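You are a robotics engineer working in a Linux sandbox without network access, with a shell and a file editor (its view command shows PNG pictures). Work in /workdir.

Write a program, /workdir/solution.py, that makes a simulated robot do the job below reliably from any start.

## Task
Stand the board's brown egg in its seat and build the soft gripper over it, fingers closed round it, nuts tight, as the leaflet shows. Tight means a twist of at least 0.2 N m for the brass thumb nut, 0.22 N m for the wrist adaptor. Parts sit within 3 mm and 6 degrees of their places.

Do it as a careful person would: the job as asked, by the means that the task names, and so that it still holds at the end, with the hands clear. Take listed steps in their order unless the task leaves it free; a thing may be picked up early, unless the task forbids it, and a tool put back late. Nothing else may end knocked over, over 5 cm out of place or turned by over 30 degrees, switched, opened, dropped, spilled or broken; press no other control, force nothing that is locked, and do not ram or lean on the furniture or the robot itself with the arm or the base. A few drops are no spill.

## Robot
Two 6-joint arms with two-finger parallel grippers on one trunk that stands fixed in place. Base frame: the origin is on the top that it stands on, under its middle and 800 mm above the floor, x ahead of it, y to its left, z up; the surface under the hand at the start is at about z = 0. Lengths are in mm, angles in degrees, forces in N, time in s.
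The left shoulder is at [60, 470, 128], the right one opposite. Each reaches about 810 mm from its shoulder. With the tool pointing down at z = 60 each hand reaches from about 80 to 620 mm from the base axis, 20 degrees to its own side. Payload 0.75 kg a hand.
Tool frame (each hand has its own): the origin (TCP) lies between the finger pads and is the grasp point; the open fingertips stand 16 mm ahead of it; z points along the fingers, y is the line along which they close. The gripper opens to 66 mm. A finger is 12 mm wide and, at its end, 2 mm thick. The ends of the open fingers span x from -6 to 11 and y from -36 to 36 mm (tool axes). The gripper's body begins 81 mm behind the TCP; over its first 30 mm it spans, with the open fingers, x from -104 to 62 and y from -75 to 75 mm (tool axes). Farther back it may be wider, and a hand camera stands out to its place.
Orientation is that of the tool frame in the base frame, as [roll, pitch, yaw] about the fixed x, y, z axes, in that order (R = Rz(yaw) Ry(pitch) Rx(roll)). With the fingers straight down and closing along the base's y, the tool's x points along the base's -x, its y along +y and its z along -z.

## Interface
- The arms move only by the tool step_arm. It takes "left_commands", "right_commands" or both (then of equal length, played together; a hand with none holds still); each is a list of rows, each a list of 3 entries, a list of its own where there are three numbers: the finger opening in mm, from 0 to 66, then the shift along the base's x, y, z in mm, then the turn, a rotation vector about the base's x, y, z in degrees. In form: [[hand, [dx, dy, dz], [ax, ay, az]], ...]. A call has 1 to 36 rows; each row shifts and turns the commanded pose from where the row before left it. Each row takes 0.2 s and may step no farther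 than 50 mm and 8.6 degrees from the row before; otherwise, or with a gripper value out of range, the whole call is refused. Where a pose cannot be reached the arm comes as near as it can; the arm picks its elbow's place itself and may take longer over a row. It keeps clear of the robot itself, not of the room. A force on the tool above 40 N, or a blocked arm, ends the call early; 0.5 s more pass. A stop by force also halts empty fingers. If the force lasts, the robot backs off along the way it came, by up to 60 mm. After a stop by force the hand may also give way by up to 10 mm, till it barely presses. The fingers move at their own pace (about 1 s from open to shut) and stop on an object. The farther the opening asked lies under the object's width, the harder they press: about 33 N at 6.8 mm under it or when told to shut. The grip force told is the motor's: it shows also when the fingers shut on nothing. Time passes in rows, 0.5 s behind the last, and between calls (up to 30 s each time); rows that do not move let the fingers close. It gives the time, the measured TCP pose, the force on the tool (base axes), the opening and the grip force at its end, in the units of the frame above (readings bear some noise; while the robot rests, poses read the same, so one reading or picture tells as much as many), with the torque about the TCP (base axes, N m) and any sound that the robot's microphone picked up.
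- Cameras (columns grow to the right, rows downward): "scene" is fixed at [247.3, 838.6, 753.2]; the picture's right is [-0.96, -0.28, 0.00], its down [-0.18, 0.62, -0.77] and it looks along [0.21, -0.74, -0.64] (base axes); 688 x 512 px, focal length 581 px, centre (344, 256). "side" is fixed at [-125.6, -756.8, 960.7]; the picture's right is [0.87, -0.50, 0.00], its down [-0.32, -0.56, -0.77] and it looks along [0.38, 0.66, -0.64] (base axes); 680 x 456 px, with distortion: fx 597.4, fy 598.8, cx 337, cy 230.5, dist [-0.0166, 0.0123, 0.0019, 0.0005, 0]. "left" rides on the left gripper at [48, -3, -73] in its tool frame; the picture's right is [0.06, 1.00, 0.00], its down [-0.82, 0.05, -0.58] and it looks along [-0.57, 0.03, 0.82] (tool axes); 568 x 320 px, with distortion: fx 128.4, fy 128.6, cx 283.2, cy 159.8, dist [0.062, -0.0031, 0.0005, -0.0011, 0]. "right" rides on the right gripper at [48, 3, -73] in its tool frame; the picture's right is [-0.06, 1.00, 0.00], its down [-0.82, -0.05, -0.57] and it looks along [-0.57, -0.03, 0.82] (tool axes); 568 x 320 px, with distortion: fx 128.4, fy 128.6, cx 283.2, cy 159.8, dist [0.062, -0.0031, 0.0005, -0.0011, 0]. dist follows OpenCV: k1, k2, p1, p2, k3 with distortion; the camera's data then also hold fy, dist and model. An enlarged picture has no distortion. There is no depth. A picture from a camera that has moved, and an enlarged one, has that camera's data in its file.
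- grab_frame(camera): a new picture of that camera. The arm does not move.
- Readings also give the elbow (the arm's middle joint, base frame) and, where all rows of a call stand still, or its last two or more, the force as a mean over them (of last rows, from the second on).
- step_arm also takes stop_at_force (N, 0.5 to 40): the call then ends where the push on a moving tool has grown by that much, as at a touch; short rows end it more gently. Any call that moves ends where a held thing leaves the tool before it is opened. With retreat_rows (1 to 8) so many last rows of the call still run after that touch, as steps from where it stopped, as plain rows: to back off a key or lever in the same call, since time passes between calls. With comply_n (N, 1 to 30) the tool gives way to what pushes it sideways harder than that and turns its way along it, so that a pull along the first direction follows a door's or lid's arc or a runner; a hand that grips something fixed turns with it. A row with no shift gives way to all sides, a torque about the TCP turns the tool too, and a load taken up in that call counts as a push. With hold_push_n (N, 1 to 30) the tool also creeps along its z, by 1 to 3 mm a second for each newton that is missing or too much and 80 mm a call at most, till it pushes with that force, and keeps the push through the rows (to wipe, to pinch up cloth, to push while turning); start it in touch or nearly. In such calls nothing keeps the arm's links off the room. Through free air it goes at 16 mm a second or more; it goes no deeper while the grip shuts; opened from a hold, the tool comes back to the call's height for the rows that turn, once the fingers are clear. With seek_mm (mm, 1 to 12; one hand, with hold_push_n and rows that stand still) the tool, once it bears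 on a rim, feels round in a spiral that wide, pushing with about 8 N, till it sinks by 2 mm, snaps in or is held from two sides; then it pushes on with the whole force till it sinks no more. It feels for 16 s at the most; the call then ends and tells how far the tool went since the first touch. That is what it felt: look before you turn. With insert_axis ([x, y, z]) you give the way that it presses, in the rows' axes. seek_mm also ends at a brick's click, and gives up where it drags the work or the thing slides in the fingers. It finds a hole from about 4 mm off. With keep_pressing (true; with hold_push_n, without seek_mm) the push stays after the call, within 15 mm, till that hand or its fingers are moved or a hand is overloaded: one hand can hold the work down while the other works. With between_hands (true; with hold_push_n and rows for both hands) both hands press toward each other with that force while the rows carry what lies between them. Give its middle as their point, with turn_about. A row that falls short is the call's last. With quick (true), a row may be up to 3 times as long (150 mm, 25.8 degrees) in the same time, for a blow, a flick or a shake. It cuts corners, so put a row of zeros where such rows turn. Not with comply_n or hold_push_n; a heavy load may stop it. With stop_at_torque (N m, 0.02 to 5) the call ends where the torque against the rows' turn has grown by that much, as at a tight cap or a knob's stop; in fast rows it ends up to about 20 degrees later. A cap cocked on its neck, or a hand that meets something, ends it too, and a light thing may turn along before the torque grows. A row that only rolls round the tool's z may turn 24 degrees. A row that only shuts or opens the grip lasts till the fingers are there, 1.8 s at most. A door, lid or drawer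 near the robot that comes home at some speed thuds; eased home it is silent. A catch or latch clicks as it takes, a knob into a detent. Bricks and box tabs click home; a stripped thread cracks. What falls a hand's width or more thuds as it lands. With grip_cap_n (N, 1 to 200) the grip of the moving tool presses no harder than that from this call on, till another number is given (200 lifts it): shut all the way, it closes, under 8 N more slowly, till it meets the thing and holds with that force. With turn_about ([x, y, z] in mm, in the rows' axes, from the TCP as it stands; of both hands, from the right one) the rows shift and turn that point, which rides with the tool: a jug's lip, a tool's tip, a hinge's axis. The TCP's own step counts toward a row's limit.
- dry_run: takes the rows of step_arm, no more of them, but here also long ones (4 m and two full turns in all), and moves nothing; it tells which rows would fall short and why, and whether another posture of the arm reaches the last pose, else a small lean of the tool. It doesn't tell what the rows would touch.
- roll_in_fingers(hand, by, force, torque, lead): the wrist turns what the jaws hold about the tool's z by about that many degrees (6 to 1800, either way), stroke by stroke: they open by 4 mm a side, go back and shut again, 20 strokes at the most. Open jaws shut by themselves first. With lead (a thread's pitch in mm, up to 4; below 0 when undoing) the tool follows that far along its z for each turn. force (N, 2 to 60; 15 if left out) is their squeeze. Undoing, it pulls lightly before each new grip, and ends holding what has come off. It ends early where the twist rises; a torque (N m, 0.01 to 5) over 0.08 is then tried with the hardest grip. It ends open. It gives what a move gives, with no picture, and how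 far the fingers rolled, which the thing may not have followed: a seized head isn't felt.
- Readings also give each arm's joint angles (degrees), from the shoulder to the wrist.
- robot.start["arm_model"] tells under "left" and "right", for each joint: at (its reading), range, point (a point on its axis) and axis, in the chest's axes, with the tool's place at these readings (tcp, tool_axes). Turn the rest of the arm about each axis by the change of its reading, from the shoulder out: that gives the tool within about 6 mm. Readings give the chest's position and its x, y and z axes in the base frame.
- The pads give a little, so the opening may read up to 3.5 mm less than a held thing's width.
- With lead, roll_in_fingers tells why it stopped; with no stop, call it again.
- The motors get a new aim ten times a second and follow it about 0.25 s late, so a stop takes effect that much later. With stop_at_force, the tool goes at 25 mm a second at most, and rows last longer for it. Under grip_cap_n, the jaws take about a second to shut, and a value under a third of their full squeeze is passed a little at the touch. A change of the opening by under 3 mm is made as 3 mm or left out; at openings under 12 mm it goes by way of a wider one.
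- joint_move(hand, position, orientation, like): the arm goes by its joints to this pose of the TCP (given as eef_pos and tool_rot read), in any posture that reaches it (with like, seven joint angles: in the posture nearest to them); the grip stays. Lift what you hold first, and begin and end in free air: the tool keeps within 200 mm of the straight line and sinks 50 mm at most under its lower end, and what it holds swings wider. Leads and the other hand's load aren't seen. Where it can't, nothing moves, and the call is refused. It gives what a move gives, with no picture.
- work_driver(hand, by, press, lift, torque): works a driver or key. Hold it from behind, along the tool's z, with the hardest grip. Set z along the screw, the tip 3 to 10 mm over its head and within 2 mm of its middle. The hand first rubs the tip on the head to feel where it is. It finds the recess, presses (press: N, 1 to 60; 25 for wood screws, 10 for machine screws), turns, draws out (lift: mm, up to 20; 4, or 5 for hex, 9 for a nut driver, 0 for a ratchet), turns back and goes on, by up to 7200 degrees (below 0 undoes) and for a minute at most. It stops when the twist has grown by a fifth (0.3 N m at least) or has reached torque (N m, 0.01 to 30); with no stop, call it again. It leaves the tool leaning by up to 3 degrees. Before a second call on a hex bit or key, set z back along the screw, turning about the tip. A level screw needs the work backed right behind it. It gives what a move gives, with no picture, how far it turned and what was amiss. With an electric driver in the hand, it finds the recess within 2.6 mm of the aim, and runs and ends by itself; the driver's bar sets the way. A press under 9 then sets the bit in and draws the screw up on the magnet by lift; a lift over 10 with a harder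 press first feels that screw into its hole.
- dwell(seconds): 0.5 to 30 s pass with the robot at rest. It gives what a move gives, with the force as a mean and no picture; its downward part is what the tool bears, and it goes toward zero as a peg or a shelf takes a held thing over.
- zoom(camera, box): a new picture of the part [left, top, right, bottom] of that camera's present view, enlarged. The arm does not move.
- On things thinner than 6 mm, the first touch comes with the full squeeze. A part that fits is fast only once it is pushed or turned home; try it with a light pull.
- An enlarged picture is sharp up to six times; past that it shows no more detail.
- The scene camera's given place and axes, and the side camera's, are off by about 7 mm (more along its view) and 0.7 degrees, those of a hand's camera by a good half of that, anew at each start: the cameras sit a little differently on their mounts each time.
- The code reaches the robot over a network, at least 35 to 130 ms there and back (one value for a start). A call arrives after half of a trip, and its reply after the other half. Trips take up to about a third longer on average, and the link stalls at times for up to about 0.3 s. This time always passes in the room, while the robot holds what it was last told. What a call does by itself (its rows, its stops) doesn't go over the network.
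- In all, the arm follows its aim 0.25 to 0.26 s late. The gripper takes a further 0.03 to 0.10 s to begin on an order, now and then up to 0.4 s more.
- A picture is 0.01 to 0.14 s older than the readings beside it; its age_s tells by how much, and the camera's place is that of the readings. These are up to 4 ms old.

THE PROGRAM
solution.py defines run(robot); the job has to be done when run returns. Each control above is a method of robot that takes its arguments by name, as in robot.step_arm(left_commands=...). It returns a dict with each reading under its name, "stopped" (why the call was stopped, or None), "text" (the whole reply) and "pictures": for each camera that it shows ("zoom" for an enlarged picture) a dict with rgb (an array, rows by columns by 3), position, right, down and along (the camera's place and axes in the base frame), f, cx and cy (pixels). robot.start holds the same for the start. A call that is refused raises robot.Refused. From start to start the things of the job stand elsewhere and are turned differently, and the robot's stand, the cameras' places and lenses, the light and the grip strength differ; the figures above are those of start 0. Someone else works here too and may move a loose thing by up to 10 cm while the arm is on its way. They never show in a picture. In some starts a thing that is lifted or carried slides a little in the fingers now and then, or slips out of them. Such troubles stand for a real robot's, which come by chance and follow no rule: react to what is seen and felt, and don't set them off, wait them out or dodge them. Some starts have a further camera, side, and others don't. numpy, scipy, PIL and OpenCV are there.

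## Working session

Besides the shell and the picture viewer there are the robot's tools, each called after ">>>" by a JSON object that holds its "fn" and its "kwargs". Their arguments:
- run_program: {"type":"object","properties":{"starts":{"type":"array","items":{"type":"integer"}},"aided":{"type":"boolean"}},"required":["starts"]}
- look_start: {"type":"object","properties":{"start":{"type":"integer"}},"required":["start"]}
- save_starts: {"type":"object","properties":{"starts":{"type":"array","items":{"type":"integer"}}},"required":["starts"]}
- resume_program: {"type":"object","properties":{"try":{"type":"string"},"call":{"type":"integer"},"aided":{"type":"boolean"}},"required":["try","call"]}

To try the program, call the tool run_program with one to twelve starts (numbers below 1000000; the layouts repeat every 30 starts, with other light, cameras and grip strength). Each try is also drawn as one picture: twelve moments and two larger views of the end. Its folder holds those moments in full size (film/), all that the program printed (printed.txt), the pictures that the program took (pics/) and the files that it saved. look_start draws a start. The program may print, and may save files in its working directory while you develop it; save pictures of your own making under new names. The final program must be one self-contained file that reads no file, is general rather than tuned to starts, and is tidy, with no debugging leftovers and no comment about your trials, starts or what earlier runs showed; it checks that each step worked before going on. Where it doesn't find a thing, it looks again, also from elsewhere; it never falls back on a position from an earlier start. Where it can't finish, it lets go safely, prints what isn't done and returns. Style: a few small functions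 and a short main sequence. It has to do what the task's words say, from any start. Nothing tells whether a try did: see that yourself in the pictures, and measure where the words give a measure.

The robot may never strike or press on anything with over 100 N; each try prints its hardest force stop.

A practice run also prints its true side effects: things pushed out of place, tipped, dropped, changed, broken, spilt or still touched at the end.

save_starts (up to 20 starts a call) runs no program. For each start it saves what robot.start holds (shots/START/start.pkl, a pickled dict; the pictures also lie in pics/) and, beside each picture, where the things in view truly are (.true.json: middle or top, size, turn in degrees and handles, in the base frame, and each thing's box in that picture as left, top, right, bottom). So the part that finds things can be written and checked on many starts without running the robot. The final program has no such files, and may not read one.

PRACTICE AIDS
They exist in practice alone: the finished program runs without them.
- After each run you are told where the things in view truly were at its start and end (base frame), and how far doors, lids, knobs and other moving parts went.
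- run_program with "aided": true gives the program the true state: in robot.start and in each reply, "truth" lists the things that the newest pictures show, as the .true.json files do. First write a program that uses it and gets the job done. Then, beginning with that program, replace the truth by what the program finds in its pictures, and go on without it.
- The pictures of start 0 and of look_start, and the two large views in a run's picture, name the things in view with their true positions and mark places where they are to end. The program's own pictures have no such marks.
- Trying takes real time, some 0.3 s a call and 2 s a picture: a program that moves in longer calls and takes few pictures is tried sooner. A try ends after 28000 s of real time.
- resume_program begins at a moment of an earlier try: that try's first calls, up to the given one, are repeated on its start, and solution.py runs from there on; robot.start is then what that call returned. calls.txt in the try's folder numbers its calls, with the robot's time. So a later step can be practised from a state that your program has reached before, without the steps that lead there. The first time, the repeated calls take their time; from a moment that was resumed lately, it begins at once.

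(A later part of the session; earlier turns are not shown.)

```bash
cd /workdir; cat src/e_arm.py src/f_space.py
```

```text
# -------------------------------------------------------------------------------------------------- arms

UPPER_ARM, FOREARM, WRIST, BEND = 305.9, 300.0, 199.8, 11.31
LOW, HIGH = np.array([-100, -95, 33, -168, 14, -168]), np.array([100, 66, 165, 168, 121, 168])
FRICTION = np.array([.22, .55, .45, .12, .15, .22])
STIFFNESS = np.array([.8, 2, 1.4, .5, .5, .3])
PLAY = np.array([.05, .06, .1, .12, .12, .15])
WIDEST = 66
HAND = Shape().block(rect(-22, 26, -76, 76), -100, -76).block(rect(-112, -30, -22, 22), -135, -90)
HAND = HAND.block(rect(24, 62, -10, 10), -100, -75).block(rect(-32, 32, -32, 32), -225, -100).done()
LINK = Shape().block(rect(-34, 34, -34, 34), -25, 320).done()


def spin(axis, degrees):
    """Like about(), for the y or z axis, and quicker."""
    i, j = (2, 0) if axis is Y else (0, 1)
    T = np.tile(np.eye(4), np.shape(degrees) + (1, 1))
    T[..., i, i] = T[..., j, j] = np.cos(np.radians(degrees))
    T[..., j, i] = np.sin(np.radians(degrees))
    T[..., i, j] = -T[..., j, i]
    return T


def links(base, side, q):
    """The frames of upper arm, forearm and tool at the joint angles q."""
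    q1, q2, q3, q4, q5, q6 = np.moveaxis(q, -1, 0)
    upper = base @ spin(Z, side * q1) @ spin(Y, q2 + BEND)
    fore = upper @ along(Z, UPPER_ARM) @ spin(Y, q3 - BEND)
    wrist = fore @ along(Z, FOREARM) @ spin(Z, side * q4) @ spin(Y, q5) @ spin(Z, side * q6)
    return upper, fore, wrist @ along(Z, WRIST)


def joint_angles(base, side, tool):
    """The joint angles for a pose of the tool, with the elbow up and the wrist bent forward."""
    tool = inv(base) @ tool
    x, y, z = np.moveaxis(move(tool, -WRIST * Z), -1, 0)
    cos = (x * x + y * y + z * z - UPPER_ARM ** 2 - FOREARM ** 2) / (2 * UPPER_ARM * FOREARM)
    elbow = np.arccos(np.clip(cos, -1, 1))
    lean = np.arctan2(np.hypot(x, y), z) - np.arctan2(FOREARM * np.sin(elbow), UPPER_ARM + FOREARM * np.cos(elbow))
    waist, lean, elbow = np.degrees([np.arctan2(y, x), lean, elbow])
    R = spin(Y, -lean - elbow) @ spin(Z, -waist) @ tool
    roll, pitch, turn = np.degrees([np.arctan2(R[..., 1, 2], R[..., 0, 2]), np.arccos(R[..., 2, 2].clip(-1, 1)),
                                    np.arctan2(R[..., 2, 1], -R[..., 2, 0])])
    return np.stack([side * waist, lean - BEND, elbow + BEND, side * roll, pitch, side * turn], -1)


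def steps_between(a, b):
    """The shifts and turns, in the base's axes, that lead from the poses a to the poses b."""
    return np.concatenate([b[..., :3, 3] - a[..., :3, 3], twist(b @ inv(a))[..., 3:]], -1)


def leeway(q):
    """How far the joints are from the ends of their useful range."""
    return np.minimum(q - LOW, HIGH - q).min(-1)


@lru_cache(64)
def hand_spheres(opening):
    """Spheres that cover the hand, as x, y, z and radius in the tool frame."""
    finger = [(x, y, z, 0) for z in (15.5, 11, 6, 0, -7, -15) for y in (.1 * (15.5 - z), 2 + .44 * (15.5 - z))
              for x in np.linspace(-.8 - .36 * (15.5 - z), 9 + .22 * (15.5 - z), 3 + (z < 8) + (z < -3))]
    finger += [(x, y, z, r) for y, z, r, xs in ((12, -24, 9, (-8, 1, 11)), (16, -37, 11, (-12, 1, 13)),
                                                (20, -52, 16, (-14, 1, 16)), (22, -68, 18, (-7, 9))) for x in xs]
    fingers = [(x, side * (y + opening / 2), z, r) for x, y, z, r in finger for side in (1, -1)]
    rail = [(x, y, -89, 17) for x in (-8, 12) for y in np.linspace(-64, 64, 7)]
    cameras = [(52, 0, -85, 16), (32, 0, -95, 14), (-86, 0, -113, 32), (-50, 0, -106, 22)]
    return np.array(fingers + rail + cameras + [(0, 0, z, 40) for z in (-128, -165, -200)])


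class Arm:
    """One arm: its motors' angles, and the errors that tell where its tool truly is."""

    def __init__(self, robot, name):
        self.robot, self.name, self.side = robot, name, 1 if name == 'right' else -1
        chest = frame(np.array(robot.start['chest axes']).T, robot.start['chest position'])
        self.shoulder = pose(at=move(chest, np.array(robot.start['arm_model'][name]['point'][1])))
        self.errors = np.zeros(18)  # the shoulder's twist, the joints' offsets, the joints' passing play
        self.parent, self.span, self.load = None, slice(0), None
        self.travel, self.opening, self.girth, self.q = 0, WIDEST, 0, np.zeros(6)
        self.read(robot.start)

    def read(self, reply):
        axes = Rotation.from_euler('xyz', reply[self.name + '_tool_rot'], degrees=True).as_matrix()
        self.reading = frame(axes, reply[self.name + '_eef_pos'])
        before, self.q = self.q, joint_angles(self.shoulder, self.side, self.reading)
        self.travel += abs(self.q - before).sum()
        self.width = float(np.clip(reply[self.name + '_grip_width'], 0, WIDEST))
        self.force = np.array(reply[self.name + '_wrist_force'])
        self.torque = np.array(reply[self.name + '_wrist_torque'])
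        wrists = self.tool(self.q + .01 * np.eye(7, 6, -1)) @ along(Z, -WRIST)
        torques = steps_between(wrists[0], wrists[1:]) / .01 @ np.r_[np.degrees(self.force) / 1000, self.torque]
        self.strain = -torques / STIFFNESS
        self.lag = np.clip(self.strain + .3 * np.tanh((self.q - before) / .3) * FRICTION, -FRICTION, FRICTION)

    def frames(self, q, errors=None):
        errors = self.errors if errors is None else errors
        return links(self.shoulder @ untwist(errors[..., :6]), self.side, q + errors[..., 6:12] + errors[..., 12:])

    def tool(self, q):
        return self.frames(q)[2]

    def joints(self, tool):
        base = self.shoulder @ untwist(self.errors[:6])
        return joint_angles(base, self.side, tool) - self.errors[6:12] - self.errors[12:]

    def world(self):
        return self.tool(self.q)

    def slope(self):
        return twist(inv(self.world()) @ self.frames(self.q, self.errors + .01 * np.eye(18))[2]).T / .01

    def nudge(self, step):
        self.errors = self.errors + step

    def bodies(self):
        upper, fore, tool = self.frames(self.q)
        return [(jaws_shape(round(self.width)), tool), (HAND, tool), (LINK, fore), (LINK, upper)]

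    def spheres(self, q, opening=None, laden=True):
        """Centres and radii of spheres that cover the arm and its load at each of the joint angles q."""
        _, fore, tool = self.frames(q)
        hand = hand_spheres(round(self.width if opening is None else opening))
        if laden and self.load is not None:
            hand = np.r_[hand, np.pad(move(self.load.local, self.load.shape.points), ((0, 0), (0, 1)))]
        centres = np.concatenate([move(tool, hand[:, :3]), move(fore, np.outer(range(0, 300, 50), Z))], -2)
        return centres, np.r_[hand[:, 3], [42] * 6]

    def play(self, steps, rest=0, wait=0, **options):
        """Runs rows of shift and turn, with still rows before and after. Tells why they were stopped, if at all."""
        splits = 1 + (norm(steps.reshape(-1, 2, 3), axis=2) / (49, 25 if 'quick' in options else 8.5)).max(1).astype(int)
        steps = np.pad(np.repeat(steps / splits[:, None], splits, 0), ((wait, rest), (0, 0)))
        rows = [[float(self.opening), step[:3].tolist(), step[3:].tolist()] for step in steps]
        for first in range(0, len(rows), 36):
            reply = self.robot.step_arm(**{self.name + '_commands': rows[first:first + 36]}, **options)
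            self.read(reply)
            if reply['stopped']:
                break
        return reply['stopped']

    def follow(self, path, lags, **options):
        """Runs through joint angles, a row each, aiming past them by the lags and by the sag under gravity."""
        _, fore, tool = links(self.shoulder, self.side, path[:, None] + .01 * np.eye(7, 6, -1))
        heights = .05 * fore[..., 2, 3] + .145 * move(tool, -96 * Z)[..., 2]
        aims = links(self.shoulder, self.side, path + lags + (heights[:, 1:] - heights[:, :1]) / .01 / STIFFNESS)[2]
        return self.play(steps_between(aims[:-1], aims[1:]), **options)

    def send(self, path, **options):
        """Runs along a path of joint angles, and pushes each joint through its friction."""
        path, lags = np.r_[[self.q], path], [self.lag]
        for step in np.diff(path, axis=0):
            lags.append(np.clip(lags[-1] + step * FRICTION / .15, -FRICTION, FRICTION))
        return self.follow(path, lags, **options)

    def steer(self, path, **options):
        """Like send, for a tool that is held by something. It eases off the force that has built up."""
        path = np.r_[[self.q], path]
        return self.follow(path, np.r_[[self.strain], FRICTION * np.tanh(np.diff(path, axis=0) / .15)], **options)

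    def set_jaws(self, opening, squeeze=None):
        self.opening = min(opening, WIDEST)
        self.play(np.zeros((0, 6)), rest=1, **({} if squeeze is None else {'grip_cap_n': squeeze}))

    def gripping(self):
        """Whether the jaws are still kept apart by what they closed on."""
        return self.width > .7 * self.girth - 3

    def push(self, axis, force, rest, **options):
        return self.play(np.zeros((0, 6)), rest, hold_push_n=force, insert_axis=axis.tolist(), **options)

    def press(self, axis, force):
        """Creeps along an axis till the tool pushes with this force and gets no farther."""
        for _ in range(6):
            before = self.world()
            if self.push(axis, force, 6) or (self.world() - before)[:3, 3] @ axis < .4:
                break

    def feel(self, axis, force, width):
        """Feels round on a rim for the opening."""
        self.push(axis, force, 2, seek_mm=width)

    def bearing(self, axis):
        """The force with which the tool bears on something along an axis, beyond the joints' friction."""
        rates = self.joints(pose(at=axis) @ self.world()) - self.q
        return -self.force @ axis - 1000 * np.radians(abs(rates)) @ (FRICTION * STIFFNESS)

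    def error(self, held, goal):
        return twist(inv(goal) @ self.world() @ held)

    def correct(self, held, goal, tolerance, **options):
        """One small step that brings a frame held by the tool near its goal, in spite of friction and scatter."""
        rng, probes = np.random.default_rng(0), self.tool(self.q + .01 * np.eye(6))
        error = self.error(held, goal) / tolerance
        effect = (twist(inv(goal) @ probes @ held) / tolerance - error) / .01
        forward = steps_between(self.world(), probes) / .01
        best, scatter = -error @ np.linalg.solve(effect, forward), rng.normal(size=(32, 1, 6))
        longest = max(3, norm(best[:3]))
        lags = (self.lag + .3 * FRICTION * rng.normal(size=scatter.shape)).clip(-FRICTION, FRICTION)
        for size in (1.5, .7, .3):
            steps = best + size * rng.normal(size=(200, 6)) * (1, 1, 1, .2, .2, .2)
            steps[::2, 3:] = 0
            steps *= np.minimum(1, longest / norm(steps[:, :3], axis=1))[:, None]
            sizes = norm(steps.reshape(-1, 2, 3), axis=2)
            sizes = np.minimum(.8 * sizes, (.35, .27) + sizes * (.12, 0)).repeat(3, 1)
            pushes = (steps + sizes * scatter) @ np.linalg.inv(forward)
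            moves = pushes + .8 * (lags - (lags + pushes).clip(-FRICTION, FRICTION))
            best = steps[np.hypot(.8, norm(error + moves @ effect, axis=2)).mean(0).argmin()]
        return self.play(best[None], **options)

    def settle(self, held, goal, tolerance, tries=10):
        """Brings a held frame within the tolerance of its goal. Tells whether it got there."""
        for _ in range(tries):
            if abs(self.error(held, goal) / tolerance).max() < 1:
                return True
            if self.correct(held, goal, tolerance):
                raise Setback(f'the {self.name} hand met something')
        return False

    def glide(self, held, start, goal, stride=12):
        """Leads a held frame along a straight way, mending its course at every stride."""
        way = twist(inv(start) @ goal)
        count = int(max(norm(way[:3]) / stride, norm(way[3:]) / 5)) + 1
        for k in range(count):
            if self.correct(held, start @ untwist(way * (k + 1) / count), np.array([1, 1, 1, 1.5, 1.5, 1.5])):
                raise Setback(f'the {self.name} hand met something')

    def paced(self, waypoints, speed):
        """Joint angles through the waypoints, a row apart at this speed, starting and ending softly."""
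        waypoints = np.r_[[self.q], np.reshape(waypoints, (-1, 6))]
        fine = np.concatenate([np.linspace(a, b, 12, endpoint=False) for a, b in zip(waypoints, waypoints[1:])]
                              + [waypoints[-1:]])
        tools = self.tool(fine)
        steps = twist(inv(tools[:-1]) @ tools[1:])
        rows = np.max([norm(steps[:, :3], axis=1) / (.2 * speed), norm(steps[:, 3:], axis=1) / min(6.5, speed / 12),
                       abs(np.diff(fine, axis=0)).max(1) / 12], axis=0)
        rows = np.r_[0, np.cumsum(rows + 1e-9)]
        count = int(np.ceil(rows[-1]))
        pace = np.r_[.4, np.ones(count - 1), .6] if count > 2 else np.ones(count)
        marks = np.cumsum(pace) / pace.sum() * rows[-1]
        return np.stack([np.interp(marks, rows, column) for column in fine.T], 1)

    def line(self, goal):
        """Joint angles along a straight way of the tool."""
        here = self.world()
        return self.joints(here @ untwist(np.outer(np.linspace(.2, 1, 5), twist(inv(here) @ goal))))


# ------------------------------------------------------------------------------------------- free space

FAR = 25.0
SURROUNDINGS = Shape().block(rect(-900, 900, -1200, 1200), -200, -23)
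SURROUNDINGS = SURROUNDINGS.block(rect(-250, 300, 420, 1000), -30, 70).block(rect(420, 800, -500, 700), -30, 300)
SURROUNDINGS = SURROUNDINGS.block(rect(-150, 300, -900, -420), -30, 30).done()
CEILING = Shape().block(rect(-320, 320, -420, 420), -30, 48).done()
TRUNK = Shape(9).rod(60, 0, 70, 'black').rod(35, 70, 700, 'black')
TRUNK = TRUNK.rod(110, 0, 90, 'black', (60, 470)).rod(110, 0, 90, 'black', (60, -470)).done()


class Obstacles:
    """The convex solids of some placed shapes."""

    def __init__(self, bodies):
        self.solids = []
        for shape, T in bodies:
            for corners, faces in zip(shape.corners, shape.faces):
                corners = move(T, corners)
                self.solids.append((corners.min(0) - FAR, corners.max(0) + FAR, (faces @ inv(T)).astype('f')))

    def clearance(self, centres, radii):
        """The least gap of each set of spheres, up to FAR."""
        order = np.argsort((centres[..., 2] - radii).ravel())
        points, radii = centres.reshape(-1, 3)[order].astype('f'), np.resize(radii, order.shape)[order].astype('f')
        (x, y, z), gaps = points.T.copy(), np.full(len(points), FAR)
        bottoms = z - radii
        for low, high, planes in self.solids:
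            k = np.searchsorted(bottoms, high[2])
            near = np.flatnonzero((abs(x[:k] - (low[0] + high[0]) / 2) < (high[0] - low[0]) / 2 + radii[:k])
                                  & (abs(y[:k] - (low[1] + high[1]) / 2) < (high[1] - low[1]) / 2 + radii[:k]))
            if len(near):
                depth = (planes[:, :3] @ points[near].T + planes[:, 3:]).max(0)
                gaps[near] = np.minimum(gaps[near], depth - radii[near])
        gaps[order] = gaps.copy()
        return gaps.reshape(centres.shape[:-1]).min(-1, initial=FAR)


def effort(a, b):
    """About the seconds that an arm needs between two sets of joint angles."""
    return norm((a - b) / (25, 30, 40, 45, 40, 45), axis=-1)


def find_route(arm, goal, clearance, margin=18):
    """Waypoints to the goal that keep clear by the margin, or by what the two ends allow.

    The clearance is twofold: from what is known to be there, and from the layer in which loose things lie.
    """
    ends = np.array([arm.q, goal])
    tools, spare = arm.tool(ends), np.minimum(clearance(ends), margin) - 1.5

    def free(a, b):
        q = np.linspace(a, b, int(effort(a, b) * 16) + 3)
        away = norm(arm.tool(q)[:, None, :3, 3] - tools[:, :3, 3], axis=-1, keepdims=True)
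        return (clearance(q) >= np.minimum((spare + away * (.12, .45)).min(1), margin)).all()

    if free(*ends):
        return ends[1:]
    rng = np.random.default_rng(0)
    raised = arm.joints(np.r_[combine(along(Z, [40, 90, 160]), tools), combine(tools, along(Z, [-40, -90]))])
    for count in (60, 240):
        between = ends[0] + rng.uniform(-.1, 1.1, (count, 6)) * (ends[1] - ends[0])
        nodes = np.r_[raised, between + rng.normal((0, -12, -5, 0, 0, 0), (10, 14, 16, 15, 15, 15), (count, 6))]
        nodes = nodes[leeway(nodes) > 0]
        nodes = np.r_[ends, nodes[clearance(nodes).min(1) > 0]]
        costs, checked = effort(nodes[:, None], nodes) + .3, set()
        while len(checked) < 3 * count:
            total, before = dijkstra(costs, indices=1, return_predecessors=True)
            if np.isinf(total[0]):
                break
            path = [0]
            while path[-1] != 1:
                path.append(before[path[-1]])
            for edge in zip(path, path[1:]):
                if edge not in checked and not free(*nodes[list(edge)]):
                    costs[edge] = costs[edge[::-1]] = np.inf
                checked.add(edge)
            if np.isfinite(costs[path[:-1], path[1:]]).all():
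                return nodes[path[1:]]
    raise Setback(f'the {arm.name} arm has no free way')
```

```bash
cd /workdir; cat src/g_cell.py src/h_parts.py
```

```text
# -------------------------------------------------------------------------------------------- work cell

BOARD_TOP = 23
PARKED = np.array([-8, -30, 95, 0, 95, 0.])
GAZE = pose((0, -6, 0), (48, 0, -73))
NUDGED, PUSHED, MOVED = (0, 3), (0, 4, 20), (0, 4, 20, 70)


class Camera(Thing):
    """A camera, fixed in the room or riding on an arm."""

    def __init__(self, robot, name, arm=None):
        self.name, self.first = name, View(robot.start['pictures'][name])
        super().__init__(None, self.first.told if arm is None else inv(arm.reading) @ self.first.told, arm)
        self.mounts, self.colours = [self.local], []

    def board_colour(self):
        return np.median(np.vstack(self.colours or [self.first.rgb[::9, ::9].reshape(-1, 3)]), 0)

    def box(self, centre, radius):
        """The part of the picture that shows a ball, at most six times enlarged."""
        size, middle = self.first.size, move(inv(self.world()), centre)
        pixels = self.first.project(middle + radius * np.r_[np.eye(3), -np.eye(3)])
        half = size / 2 * np.clip((np.ptp(pixels, axis=0) / size).max(), 1 / 6, 1)
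        middle = np.clip((pixels.min(0) + pixels.max(0)) / 2, half, size - half)
        return np.r_[middle - half, middle + half].round(1).tolist()


class Cell:
    """The robot with all that it knows of the things about it. It can look and move."""

    def __init__(self, robot):
        self.robot, self.belief, self.parts, self.refuted, self.begun = robot, Belief(), [], [], False
        self.arms = [Arm(robot, name) for name in ('left', 'right')]
        self.fixed = [Camera(robot, name) for name in robot.start['pictures'] if name not in ('left', 'right')]
        for camera in self.fixed:
            self.belief.reset(camera, spread([8, 8, 12], [.8] * 3))
        for arm in self.arms:
            self.belief.reset(arm, spread([4] * 3, [.4, .4, .1], [.8, .8, .8, 2.5, 2.5, 2.5], PLAY))
            arm.camera = self.belief.reset(Camera(robot, arm.name, arm), spread([3.5] * 3, [.3] * 3))
            arm.jaws = self.belief.reset(Thing(None, np.eye(4), arm), np.zeros((6, 6)))
        self.board = Thing(BOARD, np.eye(4), None, (.3, .3, .1, .01, .01, .06))
        self.stand = Thing(STAND, np.eye(4), self.board, (.5, .5, .03, .03, .03, .4))
        self.station = Thing(STATION, np.eye(4), self.board)
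        self.mishaps, self.chance = 0, np.random.default_rng(0)

    def things(self):
        return [self.board, self.stand] + self.parts

    def other(self, arm):
        return self.arms[arm is self.arms[0]]

    def whim(self, *shape):
        """Chance costs that grow with the setbacks, so that a step isn't tried the same way again."""
        return min(self.mishaps, 3) * self.chance.random(shape)

    def stamp(self, view, camera):
        """Gives a view the present beliefs about its camera and about what may block it."""
        view.camera, view.pose = camera, camera.world()
        view.robot = [(arm.jaws, *body) for arm in self.arms for body in arm.bodies()[:1 if arm is camera.parent else 4]]
        view.on_board = inv(self.board.world()) @ view.pose
        return self.refresh(view)

    def refresh(self, view):
        """Brings an older view up to date with the things known now."""
        view.pose = self.board.world() @ view.on_board
        view.blockers = [(t, t.shape, t.world()) for t in self.things()] + view.robot + [(self, TRUNK, pose())]
        return view

    def snap(self, camera, centre=None, radius=None):
        """A new picture: the whole of it, or a ball enlarged."""
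        if centre is None:
            view = View(self.robot.grab_frame(camera=camera.name)['pictures'][camera.name])
        else:
            view = View(self.robot.zoom(camera=camera.name, box=camera.box(centre, radius))['pictures']['zoom'])
        arm = camera.parent
        if arm is not None:
            camera.mounts.append(inv(arm.reading) @ view.told)
            mount = camera.mounts[0] @ untwist(np.median(twist(inv(camera.mounts[0]) @ camera.mounts), 0))
            arm.q = joint_angles(arm.shoulder, arm.side, view.told @ inv(mount))
            kept, play = np.exp(-arm.travel / 25), slice(arm.span.stop - 6, arm.span.stop)
            arm.errors[12:], arm.travel = arm.errors[12:] * kept, 0
            self.belief.cov[play] *= kept
            self.belief.cov[:, play] *= kept
            self.belief.cov[play, play] += spread(PLAY) * (1 - kept ** 2)
        return self.stamp(view, camera)

    def observe(self, thing, view, least=.5, pushes=(0,)):
        """Looks for a thing where it is believed to be, then as if it had had ever larger pushes, and learns from it.

        Tells whether it was there, or None if the view hardly shows that place.
        """
        camera, before = self.stamp(view, view.camera).camera, self.belief.cov.copy()
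        if thing.shape is STATION:
            view.blockers = view.blockers[2:]
        seen = view.marks(thing.shape, thing.world(), thing).weights.sum()
        for k, push in enumerate(push for push in pushes if seen > np.clip(5 * push, 8, 100)):
            self.belief.jolt(thing, push)
            doubt = self.belief.doubt(thing, camera)
            fit = track(thing.shape, thing.world(), doubt, view, thing)
            if fit.score - surprise(fit, doubt) / 300 > least + .03 * k and fit.seen > 8 and surprise(fit, doubt) < 40:
                self.belief.learn(thing, camera, fit)
                self.stamp(view, camera)
                return True
            self.belief.cov = before.copy()
        return None if seen <= max(8, .4 * view.marks(thing.shape, thing.world(), blocked=False).weights.sum()) else False

    def clearance(self, arm, opening=None, without=(), bodies=(), laden=True):
        """A function that tells the free room of the arm and its load at given joint angles."""
        placed = [(t.shape, t.world()) for t in self.things() if t not in without and t is not arm.load]
        obstacles = Obstacles([*placed, *bodies, (SURROUNDINGS, self.board.world()), (TRUNK, pose())])
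        return lambda q: obstacles.clearance(*arm.spheres(q, opening, laden))

    def airspace(self, arm):
        """Like clearance, with the other arm as well, and with the height over the loose things beside it."""
        near, low = self.clearance(arm, bodies=self.other(arm).bodies()), Obstacles([(CEILING, self.board.world())])
        return lambda q: np.stack([near(q), low.clearance(*arm.spheres(q))], -1)

    def go(self, arm, goal, speed=200):
        """Takes the arm round all obstacles to these joint angles, with the other arm out of the way."""
        if goal is not PARKED:
            self.go(self.other(arm), PARKED)
        for _ in range(3):
            if norm(arm.error(pose(), arm.tool(goal)) / np.repeat((16, 4), 3)) < 1:
                return
            if arm.send(arm.paced(find_route(arm, goal, self.airspace(arm)), speed), rest=1):
                break
        raise Setback(f'the {arm.name} arm did not get through')

    def delay(self, arm, q):
        """About the seconds that it takes to get there."""
        return effort(arm.q, q) + effort(self.other(arm).q, PARKED)

    def viewpoints(self, arm, target, distance, tilts):
        """Free joint angles from which the hand's camera sees a point."""
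        looks = combine(spin(Z, np.arange(0, 360, 30)), spin(Y, 180. - np.array(tilts)))
        looks = combine(looks, spin(Z, np.arange(0, 360, 45)))
        q = arm.joints(pose(at=target) @ looks @ along(Z, -distance) @ inv(GAZE))
        q = q[leeway(q) > 2]
        q = q[self.clearance(arm)(q) > 20]
        centres, radii = arm.spheres(q)
        return q[(centres[..., 2] - radii).min(1) > BOARD_TOP + 70]

    def hidden(self, points, eye, without=()):
        """Which of the points the things hide from an eye."""
        return np.any([t.shape.hides(move(inv(t.world()), points), move(inv(t.world()), eye))
                       for t in self.things() if t not in without], 0)

    def look(self, arm, centre, radius):
        """An enlarged picture from a hand's camera, whose place a whole picture has shown."""
        self.bearings(self.snap(arm.camera))
        return self.snap(arm.camera, centre, radius)

    def examine(self, centre, radius, earlier=(), without=(), arms=None):
        """A close picture of a ball, from another side than the earlier ones."""
        options, probes = [], centre + min(radius / 2, 8) * np.c_[arc(1, step=60), np.full(7, .5)]
        for arm in arms or self.arms:
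            for q in self.viewpoints(arm, centre, 175 + radius, (10, 25, 40)):
                eye = (arm.tool(q) @ GAZE)[:3, 3]
                apart = min([50] + [angle(eye - centre, view.pose[:3, 3] - centre) for view in earlier])
                cost = self.delay(arm, q) - apart / 6 - min(leeway(q), 15) / 8 + 2 * self.whim()
                options.append((cost, arm, q, eye))
        options = sorted(options, key=lambda option: option[0])
        if not options:
            raise Setback('no camera gets near enough')
        costs = []
        for cost, _, _, eye in options:
            if cost > min(costs, default=np.inf):
                break
            costs.append(cost + 25 * self.hidden(probes, eye, without).mean())
        _, arm, q, _ = options[np.argmin(costs)]
        self.go(arm, q)
        return self.look(arm, centre, radius)

    def find_station(self):
        """Finds board and stand in the first pictures, and the cameras' errors with them."""
        xs, ys, yaws = np.arange(200, 520, 6), np.arange(-330, 330, 6), np.arange(-12, 13, 3)
        places = np.stack(np.meshgrid(xs, ys, BOARD_TOP, indexing='ij'), -1)
        edges, votes = STATION.edges[::6], []
        edges = edges[edges[:, 8] >= 0]
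        for turn in spin(Z, yaws):
            points, tangents = places + move(turn, edges[:, :3]), move(turn, edges[:, 3:6])
            votes.append(0)
            for view in [camera.first for camera in self.fixed]:
                pixels = view.pixel(points)
                across = (view.pixel(points + tangents) - pixels)[..., ::-1] * (1, -1)
                votes[-1] += cv2.dilate(view.support(pixels, across, 3).mean(-1), np.ones((5, 5)))
        k, i, j = np.unravel_index(np.argmax([cv2.blur(v, (5, 5)) for v in votes]), np.shape(votes))
        self.board.local = pose(yaws[k] * Z, places[i, j, 0])
        self.belief.reset(self.board, spread(15, 15, .1, .02, .02, 2))
        self.belief.reset(self.stand, spread(1.5, 1.5, .1, .05, .05, .8))
        self.belief.reset(self.station, np.zeros((6, 6)))
        for camera in self.fixed:
            self.observe(self.station, self.stamp(camera.first, camera), .6)
            self.sample_board(camera.first)
        for arm in self.arms:
            self.bearings(self.stamp(arm.camera.first, arm.camera))

    def bearings(self, view):
        """Learns from a whole picture of a hand's camera where that camera is."""
        arm = view.camera.parent
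        if arm.load is None:
            arm.jaws.shape = jaws_shape(round(arm.width, 1))
            self.observe(arm.jaws, view, .7)
        self.observe(self.board if self.begun else self.station, view, .64, PUSHED)
        self.review(view)
        self.sample_board(view)

    def review(self, view, also=None, pushes=PUSHED):
        """Learns from a picture where the stand and the large parts on it are. Tells whether any was seen."""
        large = [part for part in self.parts if part.placed and part.shape in (PALM, MANIFOLD)]
        things = dict.fromkeys(large + [self.stand] * self.begun + [also] * (also is not None))
        return any([self.observe(thing, view, .6, pushes) for thing in things])

    def regain(self):
        """Finds board and stand again from the fixed cameras, wherever they have got to."""
        for camera in self.fixed:
            self.observe(self.board, self.snap(camera), .62, MOVED)
        return any([self.review(self.snap(camera, move(self.stand.world(), 100 * Z), 190), pushes=MOVED)
                    for camera in self.fixed])

    def sample_board(self, view):
        """Notes the board's colour in a picture. All tints are judged by it."""
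        spots = move(self.board.world(), grid(rect(-105, 140, -290, 295), 20, 1))
        u, v = view.pixel(spots[view.shows(spots)]).astype(int).T
        if len(u) > 30 and len(view.camera.colours) < 12:
            view.camera.colours.append(view.rgb[v, u])

    def survey(self, spots):
        """Pictures from the hands' cameras that show each spot from two sides, as far as that can be."""
        views, options = [], []
        targets = np.unique((spots / (140, 170, 1000)).round(), axis=0) * (140, 170, 0) + BOARD_TOP * Z
        for arm in self.arms:
            for q in np.vstack([self.viewpoints(arm, target, 380, (10, 30)) for target in targets]):
                eye = arm.tool(q) @ GAZE
                x, y, z = move(inv(eye), spots).T
                shown = (abs(x) < .3 * z) & (abs(y) < .7 * z) & (z < 480)
                shown[shown] = ~self.hidden(spots[shown], eye[:3, 3], self.parts)
                options.append((arm, q, shown[:, None] * unit(eye[:3, 3] - spots)))
        rays, needs = np.array([option[2] for option in options]), np.ones((len(options), len(spots)))
        while len(views) < 12:
            gains = (needs * rays.any(2)).sum(1)
            best = np.argmax(gains / [6 + self.delay(arm, q) for arm, q, _ in options])
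            if gains[best] < .015 * len(spots):
                break
            arm, q, shown = options[best]
            self.go(arm, q)
            views.append(self.look(arm, move(arm.tool(q) @ GAZE, 380 * Z), 150))
            self.observe(self.board if self.begun else self.station, views[-1], .66)
            needs = np.where(shown.any(1), np.where(angle(rays, shown) > 20, needs - .6, needs * .2), needs).clip(0)
        return views


# ------------------------------------------------------------------------------------------- loose parts

PINCH = np.array([4.1, 0, 15.25])
ANY_WAY = swing(Z, directions(48))
FACE_UP = combine(swing(Z, np.r_[[Z], np.c_[arc(.4, 0, 288, step=72), np.ones(5)]]), about(Z, np.arange(0, 120, 12)))
FALLEN = combine(combine(about(Z, np.arange(0, 360, 15)), about(Y, [75, 90, 105])), about(Z, [0, 90, 180, 270]))
ROUND, THREEFOLD, ALL_ROUND = about(Z, np.arange(0, 360, 15)), about(Z, [0, 120, 240]), np.arange(-180, 180, 10)


def pinches(points, leans, depth=4, spins=(0,), cost=0):
    """Tool poses that close along y on these points, leaning from straight above, each with a cost."""
    tools, costs = [], []
    for rank, point in enumerate(points):
        for lean in leans:
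            past = depth * max(abs(np.sin(np.radians(lean))), .25)
            tools.append(about(Z, spins) @ pose((0, 180 - lean, 0), point) @ pose(at=past * Z - PINCH))
            costs += [cost + .6 * rank] * len(spins)
    return [(np.vstack(tools), np.array(costs))]


class Kind:
    """What parts of one kind look like, and how they can be held.

    They are spotted as patches of a tint. A token is what tells their two ends apart. A part that is less than
    caught mm from its place stays there when it is let go.
    """

    def __init__(self, name, shape, count, tint, patch, width, squeeze, grips, caught, symmetry=ROUND, poses=None,
                 token=None, soft=False):
        self.name, self.shape, self.count, self.tint, self.patch = name, shape, count, tint, patch
        self.width, self.squeeze, self.caught, self.symmetry = width, squeeze, caught, symmetry
        self.token, self.soft, self.round, self.gape, self.ajar = token, soft, len(symmetry) > 3, width + 11, width + 5
        self.grips, self.costs = map(np.concatenate, zip(*grips))
        self.waist, self.size = .46 * min(shape.points[:, 2].max(), 33), 30 if shape is FINGER else shape.radius
        self.poses = (ANY_WAY if self.round else FACE_UP) @ pose(at=-shape.middle) if poses is None else poses

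    def doubt(self, shift, turn):
        return loose(self.shape.middle, shift, np.broadcast_to(turn, 3) * (1, 1, not self.round))

    def girth(self, grip):
        """The width on which a grip closes."""
        if self.shape is not FINGER:
            return self.width
        return 8 if move(grip, PINCH)[2] > 16 else abs(grip[:2, 1]) @ (21.4, 27)


KINDS = {kind.name: kind for kind in [
    Kind('palm', PALM, 1, 'white', 32, 18, 200, pinches([19 * Z], range(-45, 46, 15), spins=range(0, 120, 15)), 10,
         THREEFOLD),
    Kind('manifold', MANIFOLD, 1, 'white', 22, 22, 200, pinches([(32, 0, 6), (32, 0, 8)], range(-40, 41, 10)), 7,
         THREEFOLD),
    Kind('egg', EGG, 2, 'shell', 24, 43, 14, pinches([26 * Z], [*ALL_ROUND, 75, 85], 5), 3, token=EGG),
    Kind('seat', SEAT, 1, 'black', 19, 36, 10, pinches(np.outer((20, 23, 16), Z), [*ALL_ROUND, 65, 75]), 5,
         token=SEAT_FOOT, soft=True),
    Kind('adaptor', ADAPTOR, 1, 'metal', 21, 42, 22, pinches(np.outer((13, 22), Z), ALL_ROUND), 9.5),
    Kind('coupling', COUPLING, 1, 'blue', 9, 16, 200, pinches(np.outer((19, 21), Z), ALL_ROUND, 3.5), 7),
    Kind('nut', NUT, 3, 'brass', 12, 25.5, 32, pinches(np.outer((10, 11.5, 8.5), Z), ALL_ROUND, 3.5), 9.5),
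    Kind('ring', RING, 3, 'blue', 8, 16, 12, pinches(np.outer((5, 6.5, 7.5), Z), ALL_ROUND, 3), 11,
         np.r_[ROUND, ROUND @ pivot(5 * Z, about(X, 180))], soft=True),
    Kind('finger', FINGER, 3, 'brass', 8, 27, 200, pinches([7 * Z], range(-70, 71, 10), spins=(0, 90, 180, 270))
         + pinches([24 * Z], range(-60, 61, 10), spins=range(0, 360, 15), cost=4), 14, pose()[None],
         FALLEN @ along(Z, -25), soft=True)]}


class Part(Thing):
    def __init__(self, cell, kind, T):
        super().__init__(kind.shape, inv(cell.board.world()) @ T, cell.board)
        self.kind, self.placed, self.sure = kind, False, False
        cell.parts.append(cell.belief.reset(self, kind.doubt(3, 5)))

    def centre(self):
        return move(self.world(), self.shape.middle)

    def drift(self, scale):
        """A held part may slide or turn between the fingers. A fitted one has only a little play."""
        if not isinstance(self.parent, Arm):
            return self.kind.doubt(*scale * np.array((.1, .1) if self.placed else (.8, 1.5)))
        keep = np.diag([1, 1, 1, 1, 1, not self.kind.round]) * scale
        return keep @ loose(inv(self.local) @ pose(at=PINCH), (1.2, .2, 1.2), (2, 4, 2)) @ keep


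def ground(points):
    """The height of board, mat or table under points in the board's frame."""
    return np.select([within(BOARD_EDGE, points), within(FOAM_EDGE, points)], [0, -8], -23)


def spots_near(cell, centre, reach, step):
    """Points on the ground round a point, as far as things may lie."""
    spots = grid(rect(-320, 320, -420, 420), step)
    spots[:, 2] = ground(spots)
    spots = move(cell.board.world(), spots)
    return spots[norm((spots - centre)[:, :2], axis=1) < reach]


def proposals(kind, views, spots):
    """The places, best first, where the views show patches of a kind's tint and size."""
    centres = spots + min(kind.patch, kind.shape.middle[2]) * Z
    shown = [view.shows(spots + 14 * Z) for view in views]
    scores = sum(seen * view.patches(kind.tint, centres, kind.patch) for view, seen in zip(views, shown))
    scores = scores / (np.sum(shown, 0) + .4)
    while scores.max() > .1:
        best = centres[scores.argmax()]
        yield best
        scores[norm(centres - best, axis=1) < 1.8 * kind.patch] = 0


def best_views(views, centre, count=3):
    """The few views that show a point best, from different sides."""
    probes, chosen = centre + 6 * directions(9), []
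    views = [(view, view.shows(probes).mean()) for view in views]
    for _ in range(count):
        worth = [seen * scale_of([view], centre) ** .5 * min([40] + [
            angle(view.pose[:3, 3] - centre, other.pose[:3, 3] - centre) for other in chosen]) for view, seen in views]
        if max(worth) > .1:
            chosen.append(views[np.argmax(worth)][0])
    return chosen


def candidates(cell, kind, views, spots, count):
    """Fits of a kind in the likeliest places, best first."""
    views, found = [cell.refresh(view) for view in views], []
    for centre in islice(proposals(kind, views, spots), count):
        chosen = best_views(views, centre)
        if chosen:
            found.append(identify(kind.shape, kind.poses, centre, chosen))
    return sorted(found, key=lambda item: -item[0])


def search(cell, views, spots):
    """Adds the parts that are still unaccounted for, as far as these views show them."""
    for kind in KINDS.values():
        missing = kind.count - sum(part.kind is kind for part in cell.parts)
        refuted, found = [place for other, place in cell.refuted if other is kind], []
        for evidence, fit, _ in candidates(cell, kind, views, spots, (missing + 3 + len(refuted[-3:])) * (missing > 0)):
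            centre = move(fit.pose, kind.shape.middle)
            found.append((evidence * .4 ** sum(norm(centre - place) < 12 for place in refuted), centre, fit.pose))
        for evidence, centre, T in sorted(found, key=lambda item: -item[0]):
            apart = all(norm(centre - part.centre()) > .6 * (kind.patch + part.kind.patch) for part in cell.parts)
            if missing and evidence > .8 and apart:
                Part(cell, kind, T)
                missing -= 1


def end_for_end(kind, T):
    return T @ pivot(kind.shape.middle, about(X, 180))


def endwise(part, views):
    """How much better the views agree with a part as it is believed to lie than with the same part end for end."""
    kind, total = part.kind, 0
    if kind.token is None:
        return np.inf
    for view in views:
        for sign, T in ((1, part.world()), (-1, end_for_end(kind, part.world()))):
            T = refine(kind.shape, T, kind.doubt(2, 2), [view], part).pose
            fit = refine(kind.token, T, kind.doubt(.3, .3), [view], part, (1.5, 1))
            total += sign * (fit.score - .5) * fit.seen
    return total


def strike_off(cell, part):
    cell.parts.remove(part)
    cell.refuted.append((part.kind, part.centre()))


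def confirm(cell, part):
    """Looks at a loose part closely from two sides, or more if its ends look alike. If it isn't there, it is struck off."""
    kind, T, centre, views = part.kind, part.world(), part.centre(), []
    strike_off(cell, part)
    for _ in range(2):
        views.append(cell.examine(centre, kind.size + 18, views))
    spots, rivals = spots_near(cell, centre, 15 + kind.patch, 2), [kind] + [
        other for other in KINDS.values() if other is not kind and other.tint == kind.tint == 'blue']
    found = [(item, rival) for rival in rivals for item in candidates(cell, rival, views, spots, 2)]
    found.append((identify(kind.shape, pose(at=-centre) @ np.array([T, end_for_end(kind, T)]), centre, views), kind))
    (_, fit, likeness), rival = max(found, key=lambda pair: pair[0][0])
    if rival is not kind or fit.score < .52 or likeness < .3:
        raise Setback(f'the {kind.name} is not where it was seen')
    cell.refuted.pop()
    part.parent, part.local = cell.board, inv(cell.board.world()) @ fit.pose
    cell.parts.append(cell.belief.reset(part, kind.doubt(1.5, 2.5)))
    while len(views) < 5 and abs(endwise(part, views)) < 8:
        views.append(cell.examine(centre, kind.size + 18, views, [part]))
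    if endwise(part, views) < 0:
        part.local = end_for_end(kind, part.local)
    cell.observe(part, views[-1])
    part.sure = True
```

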